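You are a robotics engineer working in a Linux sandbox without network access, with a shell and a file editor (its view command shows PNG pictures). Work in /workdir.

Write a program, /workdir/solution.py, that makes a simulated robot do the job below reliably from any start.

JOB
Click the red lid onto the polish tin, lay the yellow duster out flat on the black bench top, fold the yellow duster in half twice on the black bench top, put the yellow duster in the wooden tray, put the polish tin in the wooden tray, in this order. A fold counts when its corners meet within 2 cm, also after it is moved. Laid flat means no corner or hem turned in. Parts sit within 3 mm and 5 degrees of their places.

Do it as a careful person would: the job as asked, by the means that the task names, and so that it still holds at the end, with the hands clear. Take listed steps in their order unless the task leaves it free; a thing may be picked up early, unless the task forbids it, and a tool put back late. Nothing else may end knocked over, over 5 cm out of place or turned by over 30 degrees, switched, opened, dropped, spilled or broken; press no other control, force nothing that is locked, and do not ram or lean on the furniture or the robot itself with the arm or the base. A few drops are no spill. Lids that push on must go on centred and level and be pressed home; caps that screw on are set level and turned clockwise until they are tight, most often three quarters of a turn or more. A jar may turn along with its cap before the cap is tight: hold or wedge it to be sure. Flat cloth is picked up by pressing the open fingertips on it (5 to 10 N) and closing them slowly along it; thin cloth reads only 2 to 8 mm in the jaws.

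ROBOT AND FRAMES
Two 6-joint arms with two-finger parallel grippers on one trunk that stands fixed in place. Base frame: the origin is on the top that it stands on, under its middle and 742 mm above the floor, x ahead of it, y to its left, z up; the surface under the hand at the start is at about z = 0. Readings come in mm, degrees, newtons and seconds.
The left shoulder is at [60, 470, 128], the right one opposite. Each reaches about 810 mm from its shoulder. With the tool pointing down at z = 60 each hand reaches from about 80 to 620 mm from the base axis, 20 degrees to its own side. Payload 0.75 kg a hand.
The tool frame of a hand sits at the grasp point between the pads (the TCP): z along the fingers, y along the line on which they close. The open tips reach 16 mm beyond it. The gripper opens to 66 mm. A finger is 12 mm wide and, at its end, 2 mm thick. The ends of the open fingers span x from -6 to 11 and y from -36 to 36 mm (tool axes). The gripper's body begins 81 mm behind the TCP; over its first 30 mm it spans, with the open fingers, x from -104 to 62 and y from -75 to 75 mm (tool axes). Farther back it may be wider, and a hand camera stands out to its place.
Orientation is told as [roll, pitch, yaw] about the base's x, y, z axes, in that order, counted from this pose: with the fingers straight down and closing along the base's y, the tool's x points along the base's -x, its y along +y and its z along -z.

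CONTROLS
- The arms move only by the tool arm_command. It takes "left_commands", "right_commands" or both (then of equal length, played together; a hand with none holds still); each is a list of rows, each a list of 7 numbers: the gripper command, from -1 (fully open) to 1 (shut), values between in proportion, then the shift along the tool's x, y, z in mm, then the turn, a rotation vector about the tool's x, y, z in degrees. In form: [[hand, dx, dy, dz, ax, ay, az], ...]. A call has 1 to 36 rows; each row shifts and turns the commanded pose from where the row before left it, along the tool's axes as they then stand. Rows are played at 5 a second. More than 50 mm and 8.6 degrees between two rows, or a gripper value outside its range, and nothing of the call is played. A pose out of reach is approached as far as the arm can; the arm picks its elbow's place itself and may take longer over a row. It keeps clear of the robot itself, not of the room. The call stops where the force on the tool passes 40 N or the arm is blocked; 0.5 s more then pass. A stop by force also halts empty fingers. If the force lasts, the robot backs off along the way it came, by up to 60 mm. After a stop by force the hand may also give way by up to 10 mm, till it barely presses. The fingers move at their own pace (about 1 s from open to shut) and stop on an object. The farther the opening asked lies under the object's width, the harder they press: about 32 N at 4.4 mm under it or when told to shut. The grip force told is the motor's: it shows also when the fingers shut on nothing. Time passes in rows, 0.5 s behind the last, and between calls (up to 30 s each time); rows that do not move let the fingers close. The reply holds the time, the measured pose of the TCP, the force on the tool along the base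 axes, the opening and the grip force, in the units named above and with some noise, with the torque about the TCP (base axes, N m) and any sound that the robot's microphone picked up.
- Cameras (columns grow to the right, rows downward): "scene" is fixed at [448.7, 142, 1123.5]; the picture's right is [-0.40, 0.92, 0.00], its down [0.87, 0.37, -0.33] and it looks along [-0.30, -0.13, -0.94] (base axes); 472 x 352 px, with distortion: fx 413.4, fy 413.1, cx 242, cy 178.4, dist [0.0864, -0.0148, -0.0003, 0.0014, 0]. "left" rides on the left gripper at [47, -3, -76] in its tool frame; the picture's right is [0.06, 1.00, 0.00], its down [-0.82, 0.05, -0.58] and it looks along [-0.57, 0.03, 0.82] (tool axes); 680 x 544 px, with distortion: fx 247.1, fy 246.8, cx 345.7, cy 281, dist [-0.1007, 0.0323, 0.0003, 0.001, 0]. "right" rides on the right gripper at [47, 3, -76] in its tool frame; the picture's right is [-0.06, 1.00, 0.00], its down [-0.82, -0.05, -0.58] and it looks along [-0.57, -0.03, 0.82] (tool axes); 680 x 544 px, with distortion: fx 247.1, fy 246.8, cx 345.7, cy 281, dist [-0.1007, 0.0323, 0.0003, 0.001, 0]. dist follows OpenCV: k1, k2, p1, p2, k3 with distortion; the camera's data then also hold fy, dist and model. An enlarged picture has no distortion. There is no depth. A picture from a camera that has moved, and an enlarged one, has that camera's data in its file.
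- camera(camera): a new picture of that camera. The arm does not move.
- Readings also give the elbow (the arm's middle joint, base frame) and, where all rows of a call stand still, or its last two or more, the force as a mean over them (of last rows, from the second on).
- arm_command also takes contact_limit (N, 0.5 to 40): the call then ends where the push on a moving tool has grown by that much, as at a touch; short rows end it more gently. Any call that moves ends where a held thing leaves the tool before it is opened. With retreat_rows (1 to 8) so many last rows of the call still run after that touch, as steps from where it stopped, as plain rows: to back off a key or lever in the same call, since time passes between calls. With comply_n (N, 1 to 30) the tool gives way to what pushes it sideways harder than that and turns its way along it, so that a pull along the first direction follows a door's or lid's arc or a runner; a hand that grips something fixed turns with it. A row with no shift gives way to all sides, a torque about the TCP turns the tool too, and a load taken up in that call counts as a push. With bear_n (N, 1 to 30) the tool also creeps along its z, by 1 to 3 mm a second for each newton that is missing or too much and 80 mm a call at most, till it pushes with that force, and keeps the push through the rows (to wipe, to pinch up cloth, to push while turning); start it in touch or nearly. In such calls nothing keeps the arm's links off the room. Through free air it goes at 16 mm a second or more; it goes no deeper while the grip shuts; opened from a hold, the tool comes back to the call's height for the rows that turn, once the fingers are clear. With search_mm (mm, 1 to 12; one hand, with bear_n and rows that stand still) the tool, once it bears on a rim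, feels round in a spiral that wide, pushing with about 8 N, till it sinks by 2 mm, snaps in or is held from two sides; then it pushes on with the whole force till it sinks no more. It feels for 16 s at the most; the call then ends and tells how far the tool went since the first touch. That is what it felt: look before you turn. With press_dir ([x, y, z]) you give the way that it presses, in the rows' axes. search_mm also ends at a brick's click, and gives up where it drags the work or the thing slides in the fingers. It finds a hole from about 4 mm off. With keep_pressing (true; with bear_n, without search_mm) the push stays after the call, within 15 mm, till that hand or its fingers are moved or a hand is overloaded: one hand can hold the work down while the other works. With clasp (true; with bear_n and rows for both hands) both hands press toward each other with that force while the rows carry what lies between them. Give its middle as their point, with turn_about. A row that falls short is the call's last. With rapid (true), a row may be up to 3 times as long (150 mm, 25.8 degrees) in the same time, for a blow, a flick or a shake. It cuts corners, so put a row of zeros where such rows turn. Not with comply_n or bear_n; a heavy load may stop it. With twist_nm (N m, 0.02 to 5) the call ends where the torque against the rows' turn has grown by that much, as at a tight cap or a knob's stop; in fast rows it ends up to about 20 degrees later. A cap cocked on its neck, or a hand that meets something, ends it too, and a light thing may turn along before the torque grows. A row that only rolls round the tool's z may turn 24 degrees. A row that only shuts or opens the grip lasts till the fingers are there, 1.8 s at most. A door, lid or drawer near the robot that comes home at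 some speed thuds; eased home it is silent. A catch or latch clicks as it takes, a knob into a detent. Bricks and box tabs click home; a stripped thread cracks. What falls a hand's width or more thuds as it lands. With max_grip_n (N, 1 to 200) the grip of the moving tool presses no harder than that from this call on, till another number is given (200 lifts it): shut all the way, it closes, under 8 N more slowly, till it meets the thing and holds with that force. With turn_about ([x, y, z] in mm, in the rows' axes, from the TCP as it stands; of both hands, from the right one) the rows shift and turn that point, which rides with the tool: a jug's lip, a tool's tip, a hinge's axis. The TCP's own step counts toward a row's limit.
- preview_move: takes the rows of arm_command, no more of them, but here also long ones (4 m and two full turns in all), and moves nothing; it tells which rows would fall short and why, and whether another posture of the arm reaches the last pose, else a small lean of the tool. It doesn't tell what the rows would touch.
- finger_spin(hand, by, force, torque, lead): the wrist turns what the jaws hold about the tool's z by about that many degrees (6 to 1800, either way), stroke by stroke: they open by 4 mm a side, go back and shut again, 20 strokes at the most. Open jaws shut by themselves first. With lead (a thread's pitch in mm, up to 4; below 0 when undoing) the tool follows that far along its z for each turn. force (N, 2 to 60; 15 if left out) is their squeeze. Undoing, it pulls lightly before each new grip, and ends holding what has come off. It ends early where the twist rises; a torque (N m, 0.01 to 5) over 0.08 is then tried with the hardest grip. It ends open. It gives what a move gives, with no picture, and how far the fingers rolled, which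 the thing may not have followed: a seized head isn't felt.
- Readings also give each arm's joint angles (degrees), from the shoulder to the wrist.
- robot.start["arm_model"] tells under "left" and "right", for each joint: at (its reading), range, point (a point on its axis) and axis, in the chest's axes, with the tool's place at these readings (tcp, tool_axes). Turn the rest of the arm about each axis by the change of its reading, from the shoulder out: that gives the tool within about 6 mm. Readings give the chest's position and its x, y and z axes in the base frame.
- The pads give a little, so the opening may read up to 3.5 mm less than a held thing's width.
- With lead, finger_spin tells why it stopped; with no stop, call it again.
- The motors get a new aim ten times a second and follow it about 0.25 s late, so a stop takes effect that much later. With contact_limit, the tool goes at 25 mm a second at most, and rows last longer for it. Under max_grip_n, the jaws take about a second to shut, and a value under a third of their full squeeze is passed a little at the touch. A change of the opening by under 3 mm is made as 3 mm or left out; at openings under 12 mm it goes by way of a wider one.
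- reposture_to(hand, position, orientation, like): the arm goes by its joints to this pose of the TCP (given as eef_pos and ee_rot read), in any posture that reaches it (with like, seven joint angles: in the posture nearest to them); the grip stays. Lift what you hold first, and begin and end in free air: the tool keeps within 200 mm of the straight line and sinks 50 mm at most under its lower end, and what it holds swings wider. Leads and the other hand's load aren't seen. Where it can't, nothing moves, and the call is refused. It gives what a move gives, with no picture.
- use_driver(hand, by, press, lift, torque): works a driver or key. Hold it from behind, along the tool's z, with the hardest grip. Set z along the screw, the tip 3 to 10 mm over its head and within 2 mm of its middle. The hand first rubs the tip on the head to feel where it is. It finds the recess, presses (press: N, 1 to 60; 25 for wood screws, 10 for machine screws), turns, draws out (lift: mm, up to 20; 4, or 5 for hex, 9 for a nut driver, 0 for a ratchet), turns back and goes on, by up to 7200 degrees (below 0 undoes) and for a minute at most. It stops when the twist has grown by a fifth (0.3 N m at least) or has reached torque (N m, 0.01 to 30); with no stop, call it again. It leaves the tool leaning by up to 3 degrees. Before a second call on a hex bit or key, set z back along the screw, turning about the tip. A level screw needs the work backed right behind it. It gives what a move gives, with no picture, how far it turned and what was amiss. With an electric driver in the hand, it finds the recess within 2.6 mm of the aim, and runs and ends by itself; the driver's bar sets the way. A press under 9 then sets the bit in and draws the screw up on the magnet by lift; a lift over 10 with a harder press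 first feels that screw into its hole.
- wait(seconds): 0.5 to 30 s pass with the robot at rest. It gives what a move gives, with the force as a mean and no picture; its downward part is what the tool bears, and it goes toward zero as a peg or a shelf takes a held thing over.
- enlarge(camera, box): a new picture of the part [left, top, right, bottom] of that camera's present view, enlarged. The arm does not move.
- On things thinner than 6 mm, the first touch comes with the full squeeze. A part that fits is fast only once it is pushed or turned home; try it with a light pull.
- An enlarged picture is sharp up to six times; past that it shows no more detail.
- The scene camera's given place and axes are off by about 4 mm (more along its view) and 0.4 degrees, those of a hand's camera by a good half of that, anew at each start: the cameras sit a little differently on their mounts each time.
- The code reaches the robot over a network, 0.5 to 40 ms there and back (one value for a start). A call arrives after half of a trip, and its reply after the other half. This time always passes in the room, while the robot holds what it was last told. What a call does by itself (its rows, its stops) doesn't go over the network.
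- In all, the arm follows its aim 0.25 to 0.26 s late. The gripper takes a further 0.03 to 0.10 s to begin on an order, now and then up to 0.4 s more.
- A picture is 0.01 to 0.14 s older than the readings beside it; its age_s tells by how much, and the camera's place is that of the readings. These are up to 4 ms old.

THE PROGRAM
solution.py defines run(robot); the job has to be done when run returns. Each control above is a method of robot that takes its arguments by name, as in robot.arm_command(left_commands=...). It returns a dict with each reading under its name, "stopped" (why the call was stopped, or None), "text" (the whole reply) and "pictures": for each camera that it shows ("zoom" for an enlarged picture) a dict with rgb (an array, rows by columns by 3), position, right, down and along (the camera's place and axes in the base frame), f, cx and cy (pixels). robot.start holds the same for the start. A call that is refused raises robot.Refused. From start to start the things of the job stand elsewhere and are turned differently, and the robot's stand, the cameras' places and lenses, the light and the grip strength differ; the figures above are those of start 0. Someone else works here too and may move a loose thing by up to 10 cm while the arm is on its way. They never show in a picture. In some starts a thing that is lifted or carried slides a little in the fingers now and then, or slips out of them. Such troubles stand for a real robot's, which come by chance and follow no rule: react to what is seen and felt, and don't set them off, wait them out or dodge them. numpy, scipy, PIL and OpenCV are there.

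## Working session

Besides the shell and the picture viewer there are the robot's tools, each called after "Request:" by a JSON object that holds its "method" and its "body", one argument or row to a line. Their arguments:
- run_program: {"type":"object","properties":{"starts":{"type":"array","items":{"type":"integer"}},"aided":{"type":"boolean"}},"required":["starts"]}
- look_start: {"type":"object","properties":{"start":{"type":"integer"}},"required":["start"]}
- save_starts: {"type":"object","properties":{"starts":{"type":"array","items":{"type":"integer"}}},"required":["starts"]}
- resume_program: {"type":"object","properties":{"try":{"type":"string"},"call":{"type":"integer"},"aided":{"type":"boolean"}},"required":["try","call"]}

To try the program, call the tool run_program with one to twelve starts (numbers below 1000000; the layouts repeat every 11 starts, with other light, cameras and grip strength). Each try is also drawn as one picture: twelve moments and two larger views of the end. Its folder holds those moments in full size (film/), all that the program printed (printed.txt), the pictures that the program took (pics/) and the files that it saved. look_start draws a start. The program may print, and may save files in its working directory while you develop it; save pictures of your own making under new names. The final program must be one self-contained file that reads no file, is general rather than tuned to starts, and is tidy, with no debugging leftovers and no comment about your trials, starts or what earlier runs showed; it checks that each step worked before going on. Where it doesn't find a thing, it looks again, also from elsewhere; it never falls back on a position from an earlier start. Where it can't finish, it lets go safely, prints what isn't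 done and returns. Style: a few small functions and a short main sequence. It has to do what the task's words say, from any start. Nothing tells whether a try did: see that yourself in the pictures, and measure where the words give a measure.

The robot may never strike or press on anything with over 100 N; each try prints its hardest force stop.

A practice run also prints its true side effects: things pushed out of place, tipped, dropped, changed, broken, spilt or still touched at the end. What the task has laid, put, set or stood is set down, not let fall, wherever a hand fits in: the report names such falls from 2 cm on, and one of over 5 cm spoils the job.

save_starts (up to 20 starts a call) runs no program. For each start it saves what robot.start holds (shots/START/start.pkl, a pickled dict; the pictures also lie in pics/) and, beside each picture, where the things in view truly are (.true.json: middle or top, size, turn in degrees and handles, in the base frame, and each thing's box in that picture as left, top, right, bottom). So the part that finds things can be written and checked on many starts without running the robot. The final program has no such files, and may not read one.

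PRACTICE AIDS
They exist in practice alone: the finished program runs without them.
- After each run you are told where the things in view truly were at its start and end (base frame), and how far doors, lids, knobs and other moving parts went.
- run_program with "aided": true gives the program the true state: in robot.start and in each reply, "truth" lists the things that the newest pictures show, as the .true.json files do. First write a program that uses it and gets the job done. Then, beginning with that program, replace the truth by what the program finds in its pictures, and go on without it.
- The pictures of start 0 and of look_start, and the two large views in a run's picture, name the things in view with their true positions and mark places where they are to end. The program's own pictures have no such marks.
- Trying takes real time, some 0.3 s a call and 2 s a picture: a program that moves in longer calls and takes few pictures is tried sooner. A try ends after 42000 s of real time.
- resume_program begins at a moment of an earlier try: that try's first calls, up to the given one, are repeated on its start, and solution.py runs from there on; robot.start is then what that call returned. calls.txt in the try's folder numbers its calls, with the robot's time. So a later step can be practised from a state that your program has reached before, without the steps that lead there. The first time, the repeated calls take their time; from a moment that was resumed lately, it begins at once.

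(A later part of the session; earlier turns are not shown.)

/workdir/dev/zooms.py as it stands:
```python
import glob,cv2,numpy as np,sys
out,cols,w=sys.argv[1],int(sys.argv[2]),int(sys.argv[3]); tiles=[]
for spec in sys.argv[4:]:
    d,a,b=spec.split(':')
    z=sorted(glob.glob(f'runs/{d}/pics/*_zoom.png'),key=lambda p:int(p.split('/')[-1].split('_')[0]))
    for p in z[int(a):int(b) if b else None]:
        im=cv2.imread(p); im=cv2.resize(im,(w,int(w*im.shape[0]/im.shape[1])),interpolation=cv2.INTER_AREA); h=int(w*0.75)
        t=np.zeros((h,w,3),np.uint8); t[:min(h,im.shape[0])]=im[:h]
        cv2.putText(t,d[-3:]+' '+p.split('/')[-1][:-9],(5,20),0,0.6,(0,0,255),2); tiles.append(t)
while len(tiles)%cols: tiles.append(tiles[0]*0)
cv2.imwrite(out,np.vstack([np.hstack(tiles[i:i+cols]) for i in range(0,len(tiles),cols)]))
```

View /workdir/runs/080_start329/film.png

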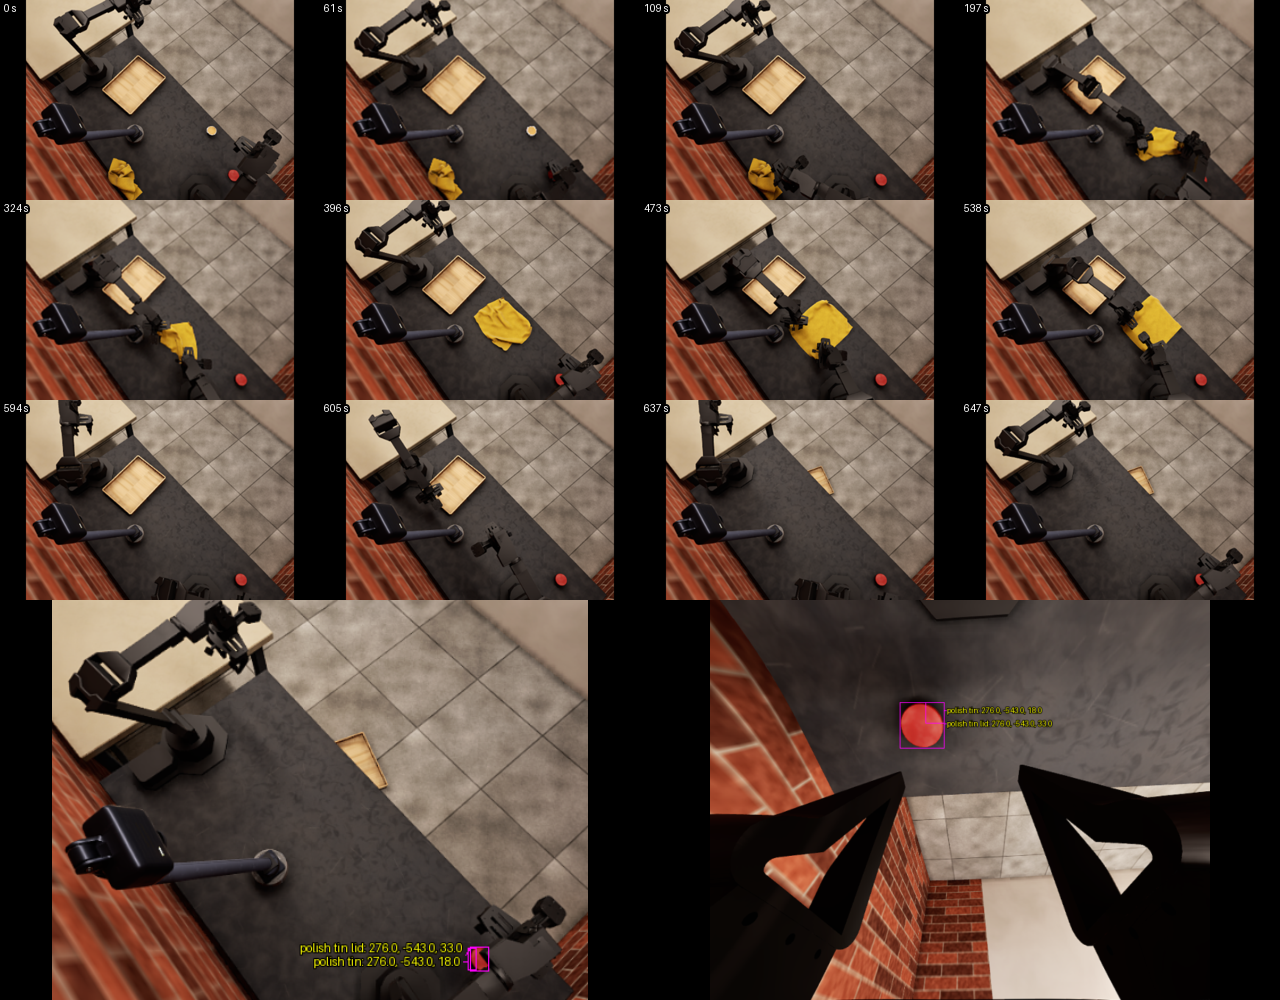

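View /workdir/runs/080_start327/film.png

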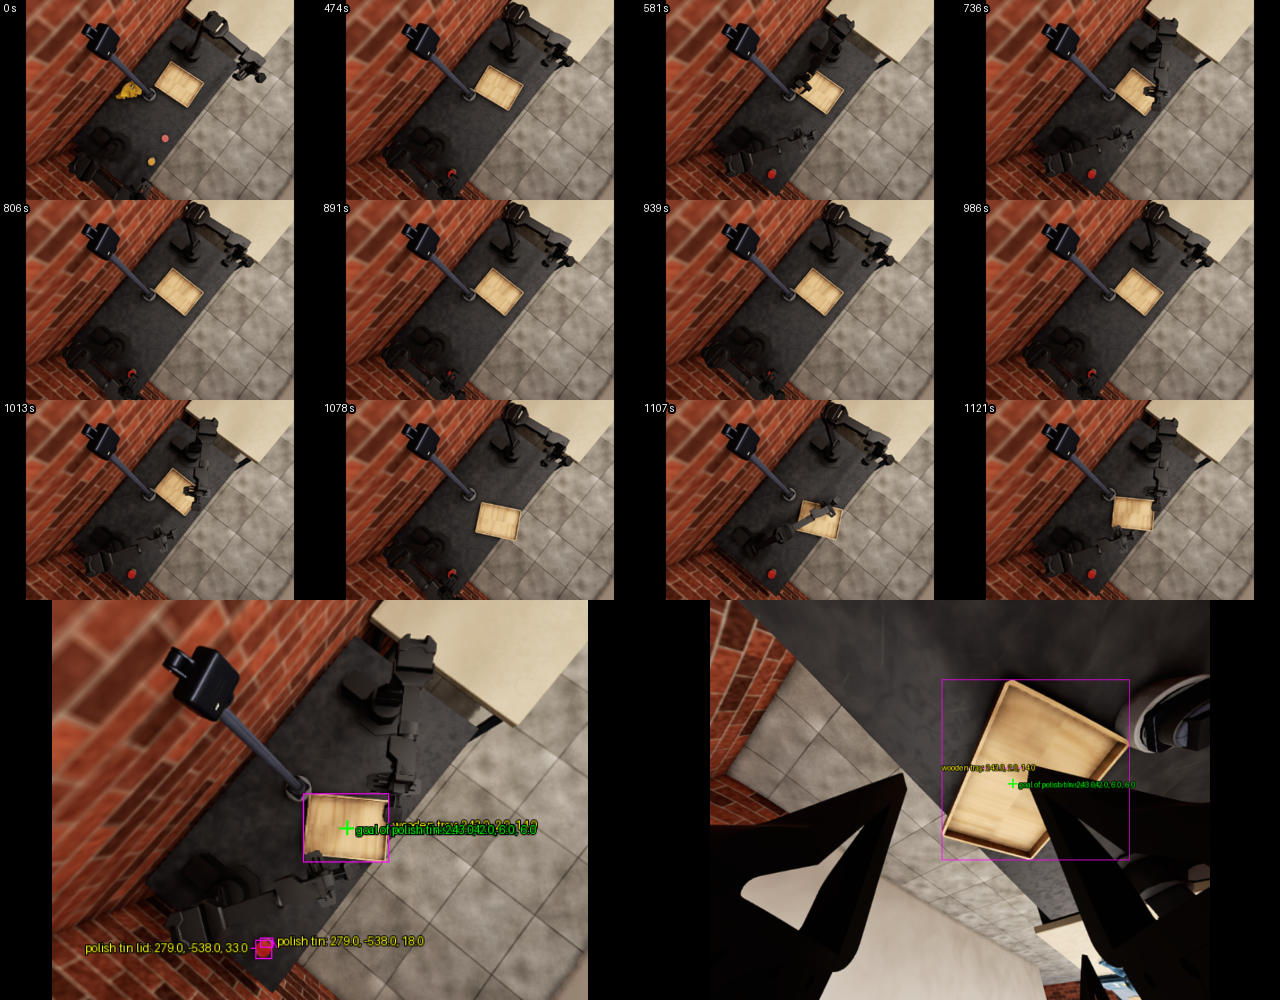

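```bash
cd /workdir && python3 dev/zooms.py v/z329.png 6 260 080_start329:0: && python3 dev/zooms.py v/z327.png 6 260 080_start327:0:36 && cat src/h_handle.py src/j_edge.py
```

```text
# ---------------------------------------------------------------- handling the duster

FRONT = 394.0  # no fingertip presses farther ahead than this
BACK, LANE = 76.0, 26.0  # the duster is laid out ahead of x = BACK, from LANE beside the trunk's middle outward
FOOT = 192.0, 342.0  # no fingertip slides behind this x and beyond this y, where the arms stand
OVERHANG, ROCK = 80.0, 3.0  # how far held corners are let down beyond the bench's front; how far a pressing hand is rolled
EMPTY, FOUR_LAYERS = 0.7, (2.85, 5.6)  # what jaws read without cloth; they read less with two layers, more where a wad props them open
# All jaws must read more than `thinnest`, and those of the near hand lie within `layers`. The fingers press till they are `gap` apart.
Pinch = namedtuple("Pinch", "opening force slant thinnest layers gap", defaults=[0, EMPTY, (0, np.inf), 0])
Plan = namedtuple("Plan", "pinch up down away")  # a hand's poses
# An edge or crease, known by its middle and the way it faces, is lifted, turned by `twist` and laid down along that way.
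# So much cloth is `hanging` from it; that first meets the bench at `touch` and is drawn on by `drag`; the hands `tilt` back.
# Beyond the bench's front it can `dip` below the top, so that its hems are combed straight as they are drawn up over it.
Drape = namedtuple("Drape", "middle facing twist touch hanging drag tilt dip", defaults=[0, 0])


def pinch_spot(points, target, closing, opening, margin):
    """The spot nearest to a target at which both open fingertips are on the cloth; None if there is none near."""
    grid = Map(target, 90, 1)
    cloth = cv2.fillPoly(np.zeros((grid.size,) * 2, np.uint8), [np.int32(grid.cell(points).round())], 1)
    room = cv2.distanceTransform(cloth * (grid.places[..., 0] < FRONT + margin), cv2.DIST_L2, 3)
    free = np.ones(room.shape, bool)
    for offset in [a * heading(closing) + b * heading(closing + 90) for a in (-opening / 2 - 2, opening / 2 + 2) for b in (-6, 6)]:
        free &= cv2.warpAffine(room, np.column_stack([np.eye(2), -offset[:2]]), room.shape) > margin
    spots = grid.places[free]
    return at(spots[norm(spots - target).argmin()], target[2]) if len(spots) and norm(spots - target).min() < 55 else None


def holds_cloth(rig, hand):
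    return rig.width(hand) > EMPTY


def hover(rig, poses, opening, within=2.5):
    """Bring the opened fingers to just above their poses."""
    above = {hand: backed(pose, 90) for hand, pose in poses.items()}
    rig.swing({hand: (point - 25 * heading(outward(hand, point)) * (not reachable(hand, point, rot)), rot, opening) for hand, (point, rot) in above.items()})
    rig.move({hand: [backed(pose, 40), raised(pose, 12)] for hand, pose in poses.items()}, pace=20, ease=True)
    rig.settle({hand: raised(pose, 11) for hand, pose in poses.items()}, within)


def pressing(rig, hands, force, slant=0):
    """The options of a call in which hands that lean alike press downward."""
    down = turn(slant * Y) @ -np.mean([rig.read_pose(hand)[1][2] for hand in hands], 0)
    return {"bear_n": force, "press_dir": down.tolist()}


def rock(rig, angles, press):
    """Roll pressing hands about the middle of their fingertips, so that one tip bears more. The heights of those middles."""
    paths = {}
    for hand, angle in angles.items():
        pose = rig.pose(hand)
        paths[hand] = [pose] + [tipped(fingertips(pose), turn(angle * unit(np.cross(pose[1][:, 1], Z))) @ pose[1])] * 2
    rig.nudge(paths, keep_pressing=True, **press)
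    return vec(*(fingertips(rig.pose(hand))[2] for hand in angles))


def slide_fingers(rig, draws, before, after, press):
    """Change the opening of pressing fingers, while each hand is drawn along so that one of its fingertips stays where it is."""
    steps = ((0, 0), (0.25, 0), (0.45, 0.2), (0.65, 0.4), (0.85, 0.6), (1, 1), (1, 1))
    rig.nudge({hand: [(point + way * draw * (before - after) / 2, rot, before + share * (after - before)) for way, share in steps]
               for hand, draw in draws.items() for point, rot in [rig.pose(hand)]}, **press)


def press_and_shut(rig, draws, pinch):
    """Press the open fingers down, rock them to feel at which roll both tips bear alike, and shut them."""
    press = pressing(rig, draws, pinch.force, pinch.slant)
    rig.grip(draws, pinch.opening, 5, keep_pressing=True, **press)
    one, another = (rock(rig, dict.fromkeys(draws, angle), press) for angle in (ROCK, -2 * ROCK))
    rock(rig, dict(zip(draws, ROCK - np.clip(np.degrees((one - another) / (pinch.opening + 2)), -ROCK, ROCK))), press)
    slide_fingers(rig, draws, pinch.opening, pinch.gap, press)
    if pinch.force > 15:
        rig.grip(draws, pinch.gap, 6, **{**press, "bear_n": 4})


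def shut_higher(rig, hands, gap):
    """Raise the fingertips off the cloth that lies flat, and shut them on what stands up between them."""
    rig.move({hand: [(*pose, gap), (*raised(pose, 7), gap), (*raised(pose, 7), 0.0)] for hand in hands for pose in [rig.pose(hand)]}, pace=4, rest=3)


def pinch_up(rig, poses, pinch, middle=None):
    """From just above, pinch the cloth and lift it a little. True if the hands hold it well; else it is put back and smoothed out.

    So as not to drag the cloth, a fingertip that is nearer to its middle is kept still: the hand moves inward as the fingers shut.
    """
    rig.move({hand: [raised(pose, 3)] for hand, pose in poses.items()}, pace=8)
    middle = np.mean([point for point, _ in poses.values()], 0) if middle is None else middle
    draws = {hand: np.clip((middle - point) @ rot[:, 1] / (0.7 * norm(middle - point) + 1), -1, 1) * rot[:, 1] for hand, (point, rot) in poses.items()}
    alike = np.ptp([rot[2] for _, rot in poses.values()], axis=0).max() < 0.3
    for group in [draws] if alike else [{hand: draw} for hand, draw in draws.items()]:
        press_and_shut(rig, group, pinch)
    if pinch.gap:
        shut_higher(rig, poses, pinch.gap)
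    if propped := [hand for hand in poses if rig.width(hand) > pinch.layers[1]]:
        shut_higher(rig, propped, max(map(rig.width, propped)) + 6)
    rig.lift(poses)
    if min(map(rig.width, poses)) > pinch.thinnest and pinch.layers[0] < rig.width(rig.near) < pinch.layers[1]:
        return True
    rig.move({hand: [(at(rig.pose(hand)[0], point[2] + 4), rot)] for hand, (point, rot) in poses.items()}, pace=8)
    slide_fingers(rig, draws, 0, pinch.opening, pressing(rig, poses, 2))
    rig.lift(poses)
    return False


def follow(rig, paths, pace, rest=0):
    """Move through the poses; where the cloth leaves a hand on the way, go on to the last of them."""
    if not rig.move(paths, pace, rest=rest):
        rig.move({hand: path[-1:] for hand, path in paths.items()}, pace, rest=rest)


def trail(rig, hand, start, end):
    """Hang the held duster from one place, draw it down along the bench to another and let go."""
    point, rot = rig.pose(hand)
    up = [at(point, 130), *np.linspace(at(point, 200), start, 5)[1:]]
    tips = [*up, *np.linspace(start, at(end, 18), 9)[1:]]
    roll = wrap(bearing(-rot[:, 0]) - outward(hand, point))
    poses = [reaching(hand, tip, outward(hand, tip) + roll * 0.6 ** k) for k, tip in enumerate(tips)]
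    if rig.move({hand: [pose for pose in poses[:len(up)] if pose]}, pace=40, rest=5) and holds_cloth(rig, hand):
        rig.move({hand: [pose for pose in poses[len(up):] if pose]}, pace=30)
    rig.grip([hand], 50)
    rig.move({hand: [backed(rig.pose(hand), 70)]}, pace=25)


def stations(drape):
    """On the way up and down: the edge's middle, its twist, how steeply the cloth hangs from it and the hands' share of the tilt."""
    way, length = turn(drape.twist * Z) @ drape.facing, drape.hanging
    top, end = drape.touch - 15 * way, length + drape.drag
    up = [(at(drape.middle + share * (top - drape.middle), height * (length + 24)), share * drape.twist, slope, 0)
          for share, height, slope in ((0, 0.25, 0), (0.1, 0.6, 60), (0.3, 0.9, 90), (0.55, 1, 90), (0.8, 1, 90), (1, 1, 90))]
    if drape.dip:
        falls = [(-15, length - drape.dip, 90, 0), (95, length - drape.dip, 60, 0.4)]
    else:
        falls = [(22, length - 12, 90, 0.2), (22 + 0.35 * length, 0.8 * length, 75, 0.4)]
    if length < SIDE and drape.drag < 100:
        falls += [(0.86 * length, 0.44 * length, 50, 0.8), (length + 5, 22, 20, 1), (length + 25, 12, 0, 1), (end, 12, 0, 1)]
    else:
        falls += [(0.72 * end, 0.44 * length, 50, 0.8), (end - 22, 30, 20, 1), (end, 13, 0, 1)]
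    down = [(at(drape.touch + ahead * way, z), drape.twist, slope, tilt) for ahead, z, slope, tilt in falls]
    return up, down


def plan_hand(hand, drape, spot, closing, yaw, opening, stretch, lean=0):
    """The poses in which a hand pinches, rises, lays down and leaves; None if it cannot."""
    line = np.cross(drape.facing, Z)
    line *= np.sign(line @ (spot - drape.middle))
    gather = 0.375 * opening * np.abs(np.array([line, drape.facing]) @ heading(closing))
    aside, behind = (spot - drape.middle) @ line - gather[0] + stretch, gather[1] - (spot - drape.middle) @ drape.facing
    up, down = stations(drape)
    away = [(down[-1][0] + turn(drape.twist * Z) @ (ahead * gather[1] / (0.375 * opening) * drape.facing) + z * Z, drape.twist, 0, tilt)
            for ahead, z, tilt in ((11, 0, 0.6), (23, 0, 0.2), (30, 18, 0), (30, 75, 0))]
    poses = [reaching(hand, spot, yaw, (yaw, yaw + 180), range(lean, 48, 2), (drape.middle + gather[0] * line, line))]
    for middle, twist, slope, tilt in up + down + away:
        if poses[-1] is None:
            break
        out, way = (turn(twist * Z) @ v for v in (line, drape.facing))
        tip = middle + aside * out - behind * (np.cos(np.radians(slope)) * way + np.sin(np.radians(slope)) * Z)
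        towards = [bearing(-out), *(outward(hand, tip) + vec(0, -35, 35)), bearing(-tip)]
        poses.append(first(reaching(hand, tip, yaw + twist + slack, towards, range(lean, 64, 4), (middle, out), tilt * drape.tilt * np.cross(Z, way))
                           for slack in (0, -20, 20)))
    if poses[-1] is None or np.abs(np.diff([inverse(hand, *pose) for pose in poses], axis=0)).max() > 90:
        return None
    return Plan(poses[0], poses[1:1 + len(up)], poses[1 + len(up):-4], [(*pose, width) for pose, width in zip(poses[-4:], (30, 60, 60, 60))])


def yaws_for(hand, spot, closing):
    """Both ways of closing the fingers along a bearing, the easier first."""
    return sorted((closing + 90, closing - 90), key=lambda yaw: abs(wrap(yaw - outward(hand, spot))))


def first(options, shunned=lambda option: False):
    """The first option that is there, a shunned one only if there is no other."""
    spare = None
    for option in filter(None, options):
        if not shunned(option):
            return option
        spare = spare or option
    return spare


def lay_down(rig, plans):
    """Lift the pinched cloth, let it hang, lay it down and leave it."""
    follow(rig, {hand: plan.up for hand, plan in plans.items()}, 35, rest=3)
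    follow(rig, {hand: plan.down for hand, plan in plans.items()}, 24)
    rig.move({hand: plan.away for hand, plan in plans.items()}, pace=16)


def lift_and_lay(rig, plans, pinch, middle=None):
    """Pinch the cloth with both hands and lay it down as planned. True if both held."""
    poses = {hand: plans[hand].pinch for hand in HANDS}
    hover(rig, poses, pinch.opening, 1.5)
    held = undisturbed(rig) and pinch_up(rig, poses, pinch, middle)
    if held:
        lay_down(rig, plans)
    return held


# ---------------------------------------------------------------- taking the duster by its faces, at the bench's front

LIP = 24.0  # how far the duster is slid over the front, so that a finger gets under it
# The way of that finger's tip: how far beyond the front, how high, and the opening.
SHOVEL = (36, 60, 66), (36, -25, 66), (9, -25, 66), (12, -10, 66), (11, -2, 66), (8, -2, 44), (5, 0, 22), (3, 3, 0)
# Its way when a hem is let go: how far ahead, how much higher, the share of the hand's tilt, and the opening.
RELEASE = (-1, 3, 0.9, 22), (-6, 21, 0.6, 28), (-8, 77, 0, 28)
TWO_LAYERS, ALL_LAYERS = 1.7, 3.3  # the least that jaws read with the strip between them, and with the twice folded duster
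Station = namedtuple("Station", "tip way tilt opening", defaults=[0.0])  # of a hand's front fingertip, tilted outward along a way


def find_front(rig):
    """The x at which the dark bench ends ahead of the robot; None if it does not end within easy reach."""
    picture, grid = rig.look_at(vec(400, 0, 0), 110), Map((400, 0), 60, 0.5)
    shade, bare = grid.draw(picture, np.float32(picture["rgb"].min(2)), np.float32(~coloured(picture, *YELLOW)))
    rise = np.diff(gaussian_filter1d(np.median(shade * bare + 50 * (1 - bare), axis=0), 3))
    edge = grid.place((rise.argmax() + 0.5, grid.size / 2))
    return min(edge[0], on_level(picture, project(picture, edge), -28)[0, 0]) if rise.max() > 3 else None


def crossings(points, spot, line):
    """Where a line through a spot inside the outline enters and leaves it."""
    ahead, close = (points - spot) @ line, np.abs((points - spot) @ np.cross(line, Z)) < 12
    return [spot + np.median(np.append(ahead[close & (ahead * sign > 0)], 0)) * line for sign in (-1, 1)]


def side_toward(points, way):
    """The way in which that side of a rectangular outline faces which is turned most nearly to a given way."""
    box = frame(points)
    return max(unit(box - np.roll(box, 1, 0)), key=lambda normal: normal @ way)


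def slide(rig, hand, start, goal, twist=0.0):
    """Press the open fingers on the folded duster and slide it to a goal, turning it by an angle. True if that could be done."""
    yaw, steps = outward(hand, goal) - twist / 2, int(max(norm(goal - start) / 12, abs(twist) / 7)) + 2
    paths = ([touching(start + share * (goal - start) + 4 * Z, aim(yaw + share * twist, lean)) for share in np.r_[0, 0, 0, 0, np.linspace(0, 1, steps), 1]]
             for lean in (0, 8, 16, 24, 32))
    path = first(path for path in paths if reachable(hand, *path[0]) and reachable(hand, *path[-1]))
    if path is None:
        return False
    hover(rig, {hand: raised(path[0], 8)}, WIDEST, 6)
    there = undisturbed(rig)
    if there:
        rig.move({hand: [path[0]]}, pace=8)
        landed, press = at(rig.pose(hand)[0] - path[0][0], 0), pressing(rig, [hand], 5)
        rig.nudge({hand: path}, keep_pressing=True, **press)
        point, rot = rig.pose(hand)
        rig.nudge({hand: [(point, rot)] + [(at(path[-1][0] + landed, point[2]), rot)] * 2}, **press)
    rig.lift([hand], 60)
    return there


def swivel(rig, spots, middle, goal, twist):
    """Press the shut fingers of both hands on their spots, and turn the duster by an angle while its middle goes to a goal. True if that could be done."""
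    shares, paths = np.r_[0, 0, 0, np.linspace(0, 1, 5 + int(abs(twist) * norm(spots[rig.near] - middle) / 700)), 1], {}
    for hand, spot in spots.items():
        fences = [(middle + share * (goal - middle), (1 + 0.015 * share) * turn(share * twist * Z) @ (spot - middle)) for share in shares]
        options = ([touching(sum(fence), aim(yaw + (share - 0.5) * twist, lean, outward(hand, sum(fence)))) for share, fence in zip(shares, fences)]
                   for lean in LEANS for yaw in outward(hand, spot) + vec(0, 45, -45))
        paths[hand] = first(path for path in options if all(has_room(*pose, fence) and reachable(hand, *pose) for pose, fence in zip(path, fences)))
    done = all(paths.values()) and press_on(rig, {hand: Pull(path[0], None) for hand, path in paths.items()})
    if done:
        rig.nudge(paths, bear_n=4)
        rig.lift(paths, 60)
    return done


def bring_to_front(rig, points, way, length, lane=None):
    """Slide the folded duster till the side that faces along a way juts out over the front, at y = lane if given. Its outline, or None.

    What juts out sags, so it is reckoned from the opposite side and the duster's length.
    """
    for leeway in (1, 1, 1, 1, 1.3, 1.6, 2):
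        way, middle = side_toward(points, way), frame(points).mean(0)
        edge, twist = crossings(points, middle, way)[0] + length * way, -bearing(way)
        goal = vec(rig.front + LIP, middle[1] if lane is None else lane, 0)
        if max(abs(edge[0] - goal[0]) / 4.5, abs(edge[1] - goal[1]) / 12, abs(twist) / 3.5) < leeway:
            return points
        behind = max(78, edge[0] - rig.front + 50)
        if slide(rig, rig.near, edge - behind * way, goal - behind * X, twist):
            way = X
        points = survey(rig, 6)
    return None


def holds_at_front(rig, points, insets):
    """For each hand, the place on the bench's front where it takes the duster, so far from its sides (far hand first)."""
    way, holds = side_toward(points, X), {}
    inner = crossings(points, frame(points).mean(0), way)[1] - 32 * way
    for hand, inset in zip((rig.far, rig.near), insets):
        out = np.cross(Z, way) * side(hand)
        spot = crossings(points, inner, out)[1] - inset * out
        holds[hand] = spot + (rig.front - spot[0]) / way[0] * way
    return holds


def shovelling(hold, tilt):
    return [Station(hold + vec(beyond, 0, z), X, tilt, opening) for beyond, z, opening in SHOVEL]


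def letting_go(last):
    return [Station(last.tip + ahead * last.way + z * Z, last.way, share * last.tilt, opening) for ahead, z, share, opening in RELEASE]


def posed(hand, station, lean):
    """The pose and opening of a hand at a station, where it leans away from the other hand."""
    rot = turn(station.tilt * np.cross(Z, station.way)) @ aim(bearing(station.way) - 90 * side(hand) * np.sign(station.way[0]), lean)
    return *tipped(station.tip - station.opening / 2 * rot[:, 1] * np.sign(rot[:, 1] @ station.way), rot), station.opening


def within_reach(hand, point, rot):
    """Whether a pose is reached with the wrist bent, and neither close to the shoulder nor at full stretch."""
    wrist = point - TOOL * rot[:, 2] - SHOULDER[hand]
    return norm(wrist[:2]) > 105 and norm(wrist) < 598 and has_room(point, rot) and reachable(hand, point, rot) and inverse(hand, point, rot)[4] > 14


def lean_pairs(courses):
    """The pairs of leans with which the hands can pass their stations side by side."""
    leans = [[lean for lean in range(11, 49, 2) if all(within_reach(hand, *posed(hand, station, lean)[:2]) for station in courses[hand])] for hand in HANDS]
    apart = norm(courses["left"][0].tip - courses["right"][0].tip)
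    return [vec(*pair) for pair in product(*leans) if apart + sum(97 * np.sin(a) - 104 * np.cos(a) for a in np.radians(pair)) > 19]


def part(plans, start, stop=None):
    return {hand: poses[start:stop] for hand, poses in plans.items()}


def plan_courses(courses, middle):
    """The poses in which both hands pass their stations; None if they cannot. Their leans may change a little at the middle station."""
    options = [(a, b) for a, b in product(lean_pairs(part(courses, 0, middle)), lean_pairs(part(courses, middle))) if np.abs(a - b).max() < 15]
    if not options:
        return None
    before, after = min(options, key=lambda option: np.abs(option[0] - option[1]).sum() + np.max(option) + 0.1 * np.sum(option))
    return {hand: [posed(hand, station, (before if k < middle else after)[i]) for k, station in enumerate(courses[hand])] for i, hand in enumerate(HANDS)}


def holds_layers(rig, thinnest):
    """Whether both hands hold the duster. The far one is at its corners: if its jaws read less than `thinnest`, a layer is out."""
    return holds_cloth(rig, rig.near) and rig.width(rig.far) > thinnest


def take_by_faces(rig, plans, thinnest):
    """Bring a finger of each hand up under the jutting duster, and shut the hands. True if both hold it; else they let go again.

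    A finger that is stopped on its way has met the bench, whose front is then taken to be farther out.
    """
    rig.swing({hand: poses[0] for hand, poses in plans.items()})
    rig.move(part(plans, 1, 2), pace=20, ease=True)
    rig.settle({hand: poses[1] for hand, poses in plans.items()})
    if undisturbed(rig):
        if rig.move(part(plans, 2, 3), pace=10) and rig.move(part(plans, 3, 5), pace=6, contact_limit=24):
            rig.move(part(plans, 5, len(SHOVEL)), pace=6, rest=2)
            if holds_layers(rig, thinnest):
                return True
        else:
            rig.front += 3
    rig.move({hand: [(rig.pose(hand)[0] + vec(4, 0, 0), rig.pose(hand)[1], 30)] * 2 + [poses[1], poses[0]] for hand, poses in plans.items()}, pace=14)
    return False
```

View /workdir/v/z329.png

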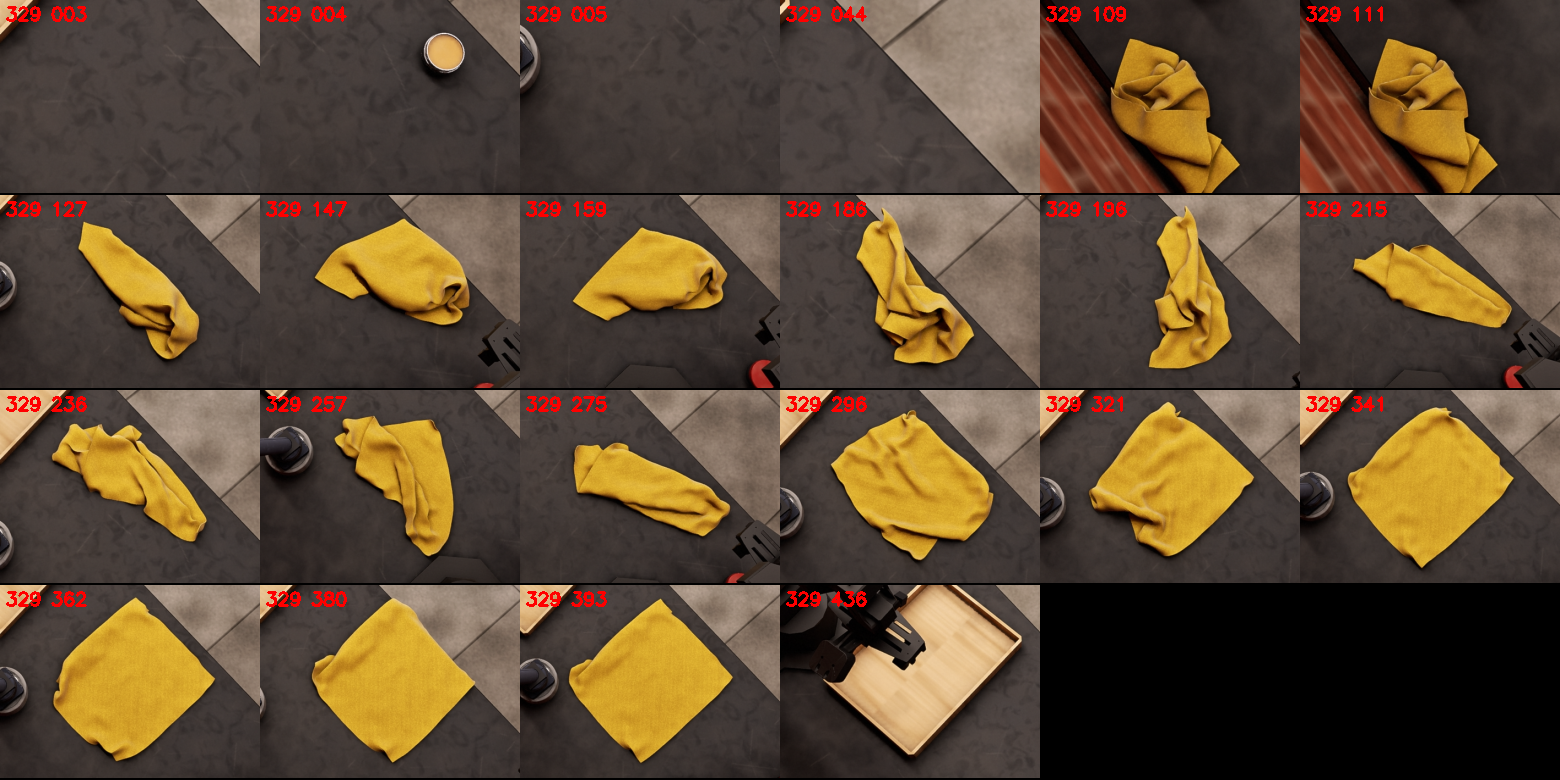

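View /workdir/v/z327.png

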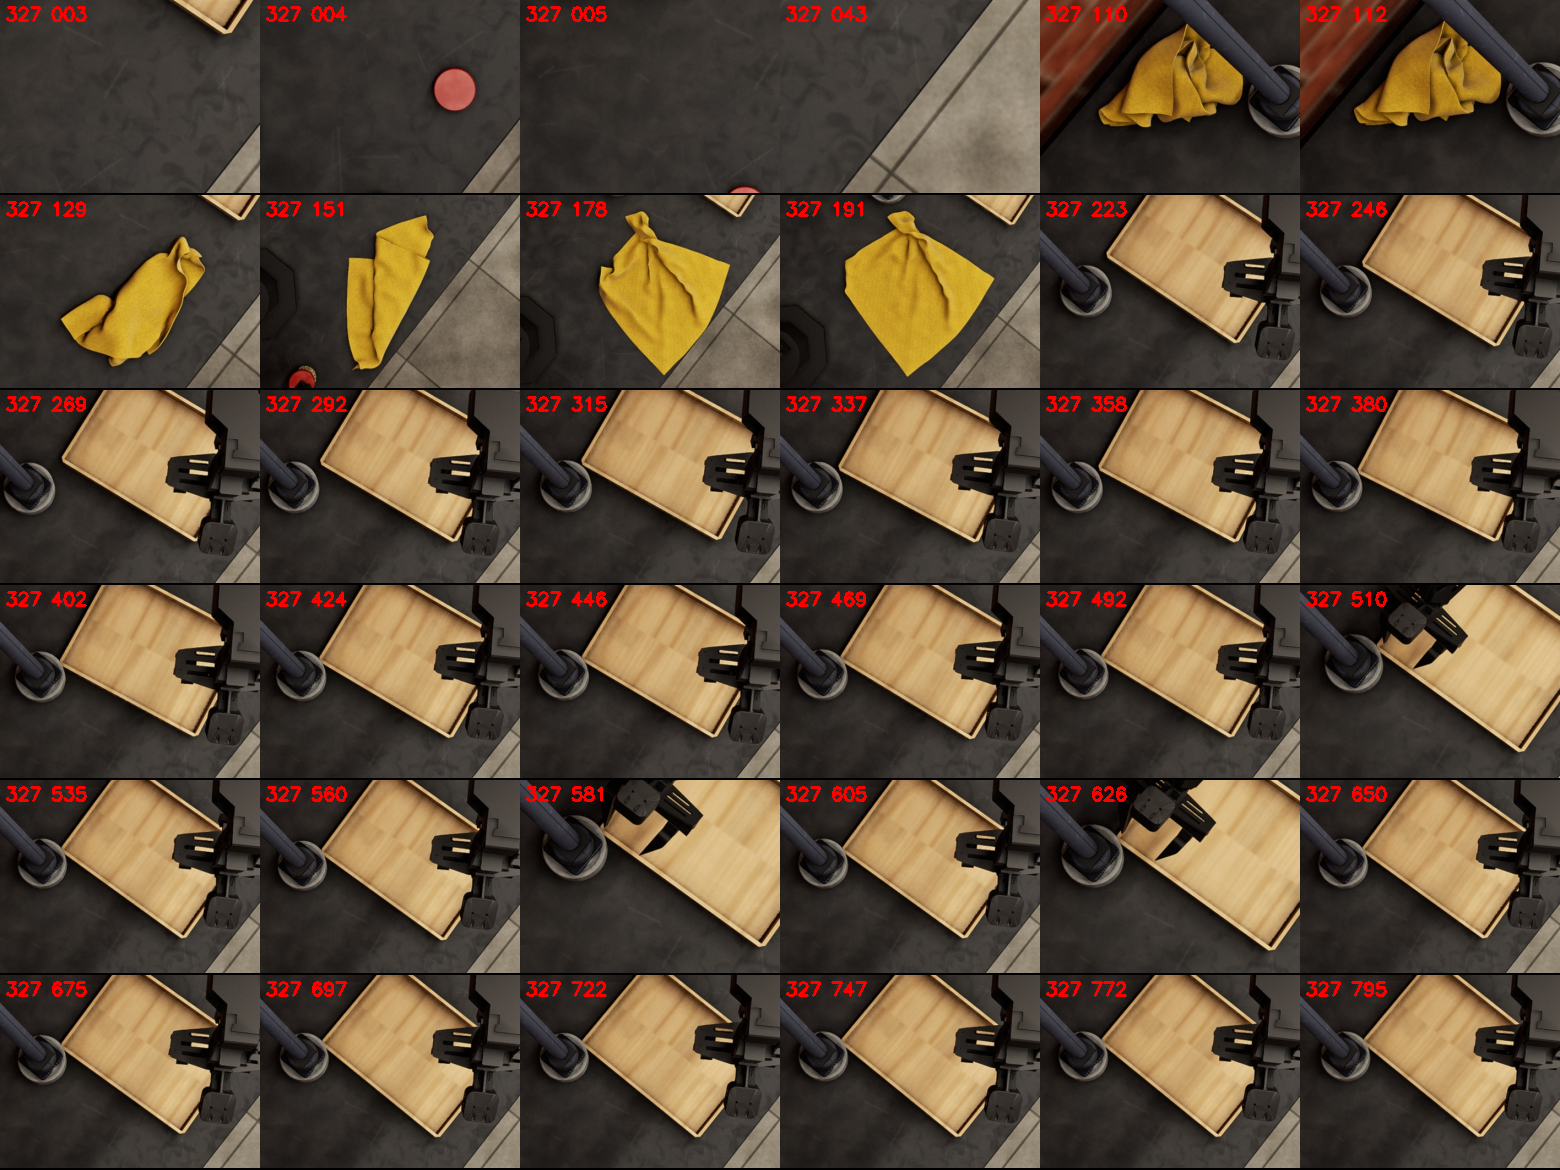

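```bash
cd /workdir && ls runs/080_start329/pics | grep png | awk -F_ '$1>=390' | tr '\n' ' '; echo; ls runs/080_start327/pics | grep png | awk -F_ '$1>=188 && $1<226' | tr '\n' ' '; echo; sed -n '392,420p' runs/080_start329/calls.txt | cut -c1-260; sed -n '190,215p' runs/080_start327/calls.txt | cut -c1-260; cat src/e_find.py src/m_main.py; grep -n "def survey" -A48 src/*.py | cut -d- -f3- | head -120
```

```text
392_scene.png 393_zoom.png 399_scene.png 418_scene.png 419_left.png 420_right.png 422_scene.png 423_left.png 424_right.png 426_scene.png 427_left.png 428_right.png 430_scene.png 431_left.png 432_right.png 434_scene.png 435_left.png 436_zoom.png 439_scene.png 453_scene.png 454_left.png 455_right.png 457_scene.png 458_left.png 459_right.png 461_scene.png 462_left.png 463_right.png 465_scene.png 466_left.png 467_right.png 469_scene.png 470_left.png 471_right.png 
190_scene.png 191_zoom.png 197_scene.png 217_scene.png 218_left.png 219_right.png 221_scene.png 222_left.png 223_zoom.png 
392 593.9 s camera
393 594.0 s camera
394 594.0 s camera
395 596.8 s arm_command
396 596.9 s camera
397 596.9 s camera
398 597.0 s camera
399 601.2 s arm_command
400 601.2 s camera
401 601.3 s camera
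402 601.4 s enlarge
403 603.1 s arm_command
404 604.9 s arm_command
405 604.9 s camera
406 606.5 s arm_command
407 608.0 s arm_command
408 609.0 s arm_command
409 609.9 s arm_command
410 610.9 s arm_command
411 613.4 s arm_command
412 614.6 s arm_command
413 619.4 s arm_command
414 623.1 s arm_command
415 624.5 s arm_command
416 625.7 s arm_command
417 626.5 s arm_command
418 630.2 s arm_command
419 630.2 s camera
420 630.3 s camera
190 261.0 s arm_command
191 264.9 s arm_command
192 264.9 s camera
193 264.9 s camera
194 265.0 s camera
195 267.5 s arm_command
196 267.5 s camera
197 267.6 s camera
198 267.6 s enlarge
199 269.1 s arm_command
200 270.9 s arm_command
201 270.9 s camera
202 272.4 s arm_command
203 273.9 s arm_command
204 274.8 s arm_command
205 275.7 s arm_command
206 276.7 s arm_command
207 279.2 s arm_command
208 280.4 s arm_command
209 281.5 s arm_command
210 283.6 s arm_command
211 284.7 s arm_command
212 285.8 s arm_command
213 288.8 s arm_command
214 288.8 s camera
215 288.8 s camera


# ---------------------------------------------------------------- finding things

def coloured(picture, hues, saturations, darkest):
    """Mask of a colour, ending where the colour has faded by half."""
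    hue, saturation, value = cv2.split(cv2.cvtColor(blur(picture["rgb"], 0.8) / 255, cv2.COLOR_RGB2HSV))
    mask = (hues[0] < wrap(hue)) & (wrap(hue) < hues[1]) & (saturations[0] < saturation) & (saturation <= saturations[1]) & (value > darkest)
    strength = saturation * value * mask
    inner = cv2.erode(np.uint8(mask), disc(2)) > 0
    return inner | (strength > 0.5 * cv2.dilate(strength, disc(2)))


RED, WAX, YELLOW, WOOD = ((-18, 10), (0.3, 1), 0.1), ((20, 56), (0.33, 1), 0.16), ((26, 60), (0.56, 1), 0.16), ((22, 52), (0.2, 0.62), 0.42)
Round = namedtuple("Round", "name colour radius low top")  # the coloured part, a disc from height `low` to `top`
LID, TIN = Round("red lid", RED, 28.3, 1, 12.5), Round("polish tin", WAX, 23.3, 34, 35)
CLOSED_TIN = Round("closed tin", RED, 28.3, 27, 38.5)
LOOSE_LID = Round("lid on the tin", RED, 28.3, 33, 44)
HELD_LID_RADIUS = 27.9
TRAY = vec(320, 240)


def fit_round(picture, pixels, thing):
    """Middle and radius of the upright disc with this outline, and the share of the outline that fits it."""
    upper, lower = (on_level(picture, pixels, z)[:, :2] for z in (thing.top, thing.low))
    grain = norm(at(upper.mean(0), thing.top) - picture["position"]) / picture["f"]

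    def misfit(circle):
        share = np.clip(((circle[:2] - upper) * (lower - upper)).sum(1) / (norm(lower - upper) ** 2 + 1e-9), 0, 1)
        return norm(upper + share[:, None] * (lower - upper) - circle[:2]) - circle[2] + grain / 2

    fit = least_squares(misfit, [*upper.mean(0), thing.radius], loss="cauchy", f_scale=grain)
    return at(fit.x, thing.top), fit.x[2], np.mean(np.abs(fit.fun) < 0.5 + grain)


def find_round(picture, thing, slack=0.18, least=0.7):
    """The middle of the thing's top and its radius, if the picture shows it whole."""
    found = []
    for patch in patches(cv2.morphologyEx(np.uint8(coloured(picture, *thing.colour)), cv2.MORPH_OPEN, disc(1)), 50):
        pixels = outline(patch)
        spread = np.ptp(on_level(picture, pixels, thing.top), axis=0)[:2] / (2 * thing.radius)
        if 0.6 < spread.min() and spread.max() < 1.6:
            middle, radius, share = fit_round(picture, pixels, thing)
            around = project(picture, [middle + 2 * thing.radius * heading(angle) for angle in range(0, 360, 15)])
            bright = cv2.remap(picture["rgb"].max(2), np.float32(around)[None], None, cv2.INTER_NEAREST)
            distinct = thing.colour is RED or np.median(bright) < 140
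            if abs(radius / thing.radius - 1) < slack and share > least and distinct and -230 < middle[0] < 560:
                found.append((share, middle, radius))
    return max(found, key=lambda entry: entry[0])[1:] if found else None


def find_tray(picture):
    """The middle of the tray and the bearing of its length."""
    grid = Map((200, 0), 600, 4)
    light = coloured(picture, *WOOD) + 0.7 * coloured(picture, *YELLOW)
    wood, dark = grid.draw(picture, np.float32(light.clip(0, 1)), np.float32(picture["rgb"].max(2) < 110), z=20)
    offsets = np.abs(np.stack([Map((0, 0), 242, 4).places @ turn(angle * Z) for angle in range(0, 180, 2)])[..., :2]) - TRAY / 2
    best = 0.55, None
    for angle, beyond in zip(range(0, 180, 2), offsets.max(-1)):
        inside, around = np.float32(beyond < 0), np.float32((beyond > 6) & (beyond < 30))
        score = cv2.filter2D(wood, -1, inside / inside.sum()) * np.sqrt(np.abs(cv2.filter2D(dark, -1, around / around.sum())))
        if score.max() > best[0]:
            best = score.max(), (grid.place(np.unravel_index(score.argmax(), score.shape)[::-1]) + vec(2, 2, 0), angle)
    return best[1]


def yellow(picture):
    """Mask of the duster's colour, without the duller and redder shade of wood."""
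    mask = coloured(picture, *YELLOW)
    hue, saturation, _ = cv2.split(cv2.cvtColor(blur(picture["rgb"], 0.8) / 255, cv2.COLOR_RGB2HSV))
    return mask & (hue * saturation > 0.67 * np.percentile(np.append((hue * saturation)[mask], 0), 70))


def find_duster(picture, z=3.0):
    """The outline of the duster, as points on the level z."""
    for patch in patches(cv2.morphologyEx(np.uint8(yellow(picture)), cv2.MORPH_OPEN, disc(1)), 100)[:3]:
        points = on_level(picture, outline(patch), z)
        if 3500 < area(points) < 130000 and -260 < points[:, 0].mean() < 580:
            return points
    return None


def area(points):
    return cv2.contourArea(np.float32(points[:, :2]))


def depth(points, spot):
    """How far a spot lies inside an outline."""
    return cv2.pointPolygonTest(np.float32(points[:, :2]), (float(spot[0]), float(spot[1])), True)


def search(rig, finder, what):
    """What the finder makes of the first picture that shows it: from the scene camera, then from the hands, moved about."""
    for x, y, yaw in ((None,) * 3, (250, 170, 0), (130, 560, 0), (330, 330, 90), (120, 200, -90)):
        if x is not None:
            rise(rig)
            points = {hand: vec(x, y * side(hand), 260) for hand in HANDS}
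            rig.swing({hand: (point, aim(outward(hand, point) + yaw * side(hand))) for hand, point in points.items()}, rest=3)
        for camera in ("scene", *HANDS):
            found = finder(rig.look(camera))
            if found is not None:
                return found
    raise Trouble(f"the {what} is nowhere to be seen")


# ---------------------------------------------------------------- the job

def pack_duster(rig):
    """Lay the duster out, fold it twice and put it in the tray, beginning anew wherever the folds are spoilt."""
    clear_bench(rig)
    while True:
        packet = fold_twice(rig, lay_out(rig))
        if packet is not None and put_in_tray(rig, packet):
            return


def give_up(rig):
    """Bring whatever is held down to the bench, and let go of it."""
    for hand in HANDS:
        point, rot = rig.pose(hand)
        if rig.opening[hand] == 0 and holds_cloth(rig, hand):
            rig.move({hand: [(at(point, TIP + 3), rot)]}, pace=8, contact_limit=8)
            rig.grip([hand], WIDEST)


STEPS = (("the lid is not on the tin", close_tin),
         ("the duster is not folded and in the tray", pack_duster),
         ("the tin is not in the tray", pack_tin))


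def run(robot):
    rig, left = Rig(robot), list(STEPS)
    try:
        get_ready(rig)
        while left:
            left[0][1](rig)
            left.pop(0)
    except (Trouble, robot.Refused) as trouble:
        print(f"Stopped, as {trouble}:", "; ".join(name for name, _ in left))
        give_up(rig)
    park(rig)
src/g_shape.py:17:def survey(rig, z=3.0):
    """With the hands out of the way, the duster's outline."""
    park(rig, rest=2)
    rough = search(rig, lambda picture: find_duster(picture, z), "duster")
    middle, radius = cv2.minEnclosingCircle(np.float32(rough[:, :2]))
    points = find_duster(rig.look_at(at(middle, 0), radius + 35), z)
    return evened(rough if points is None or area(points) < 0.6 * area(rough) else points)


def undisturbed(rig):
    """Whether the scene camera shows no duster where its last picture showed bare bench."""
    before = rig.scene
    bare = cv2.erode(np.uint8((before["rgb"].max(2) < 140) & ~coloured(before, *YELLOW)), disc(2)) > 0
    return (coloured(rig.look("scene"), *YELLOW) & bare).sum() < 150


def cover(points):
    """The share of the whole duster's area that an outline holds."""
    return area(points) / SIDE ** 2


def bends(points, reach):
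    """How far the outline turns at each point, seen over so many mm to either side."""
    before, after = points - np.roll(points, reach // 2, 0), np.roll(points, -reach // 2, 0) - points
    return wrap(bearing(after.T) - bearing(before.T))


def kinks(points):
    """The numbers of the points at which the outline turns, and how much each looks like a corner of the duster."""
    bend = bends(points, 16)
    found = np.flatnonzero((np.abs(bend) == maximum_filter1d(np.abs(bend), 13, mode="wrap")) & (np.abs(bend) > 22))
    legs = np.minimum(*(norm(points[np.roll(found, step)] - points[found]) for step in (1, -1)))
    square = np.interp(bends(points, 40)[found], (52, 78, 95, 135), (0, 1, 1, 0))
    return found, square * np.interp(bend[found], (40, 68), (0, 1)) * np.interp(legs, (30, 80), (0.6, 1))


def edge_along(stretch, likeness):
    """A stretch of the outline, worth the more the longer and straighter it is and the more its ends look like corners."""
    a, b = stretch[0], stretch[-1]
    length = norm(b - a)
    wave = np.abs((stretch - a) @ np.cross(unit(b - a), Z)).max()
    if length > SIDE + 14:
        a, b = (a, a + (b - a) * 280 / length) if likeness[0] > likeness[1] else (b + (a - b) * 280 / length, b)
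        likeness, length = [0.5 * max(likeness), 0], 280
    whole = min(likeness) > 0.4 and length > SIDE - 30
    worth = length / SIDE * (0.2 + sum(likeness)) * (0.15 + np.exp(-(wave / (8 + 0.04 * length)) ** 2))
    return Edge(worth, a, b, min(length + 10, SIDE - 3) if whole else length)
```

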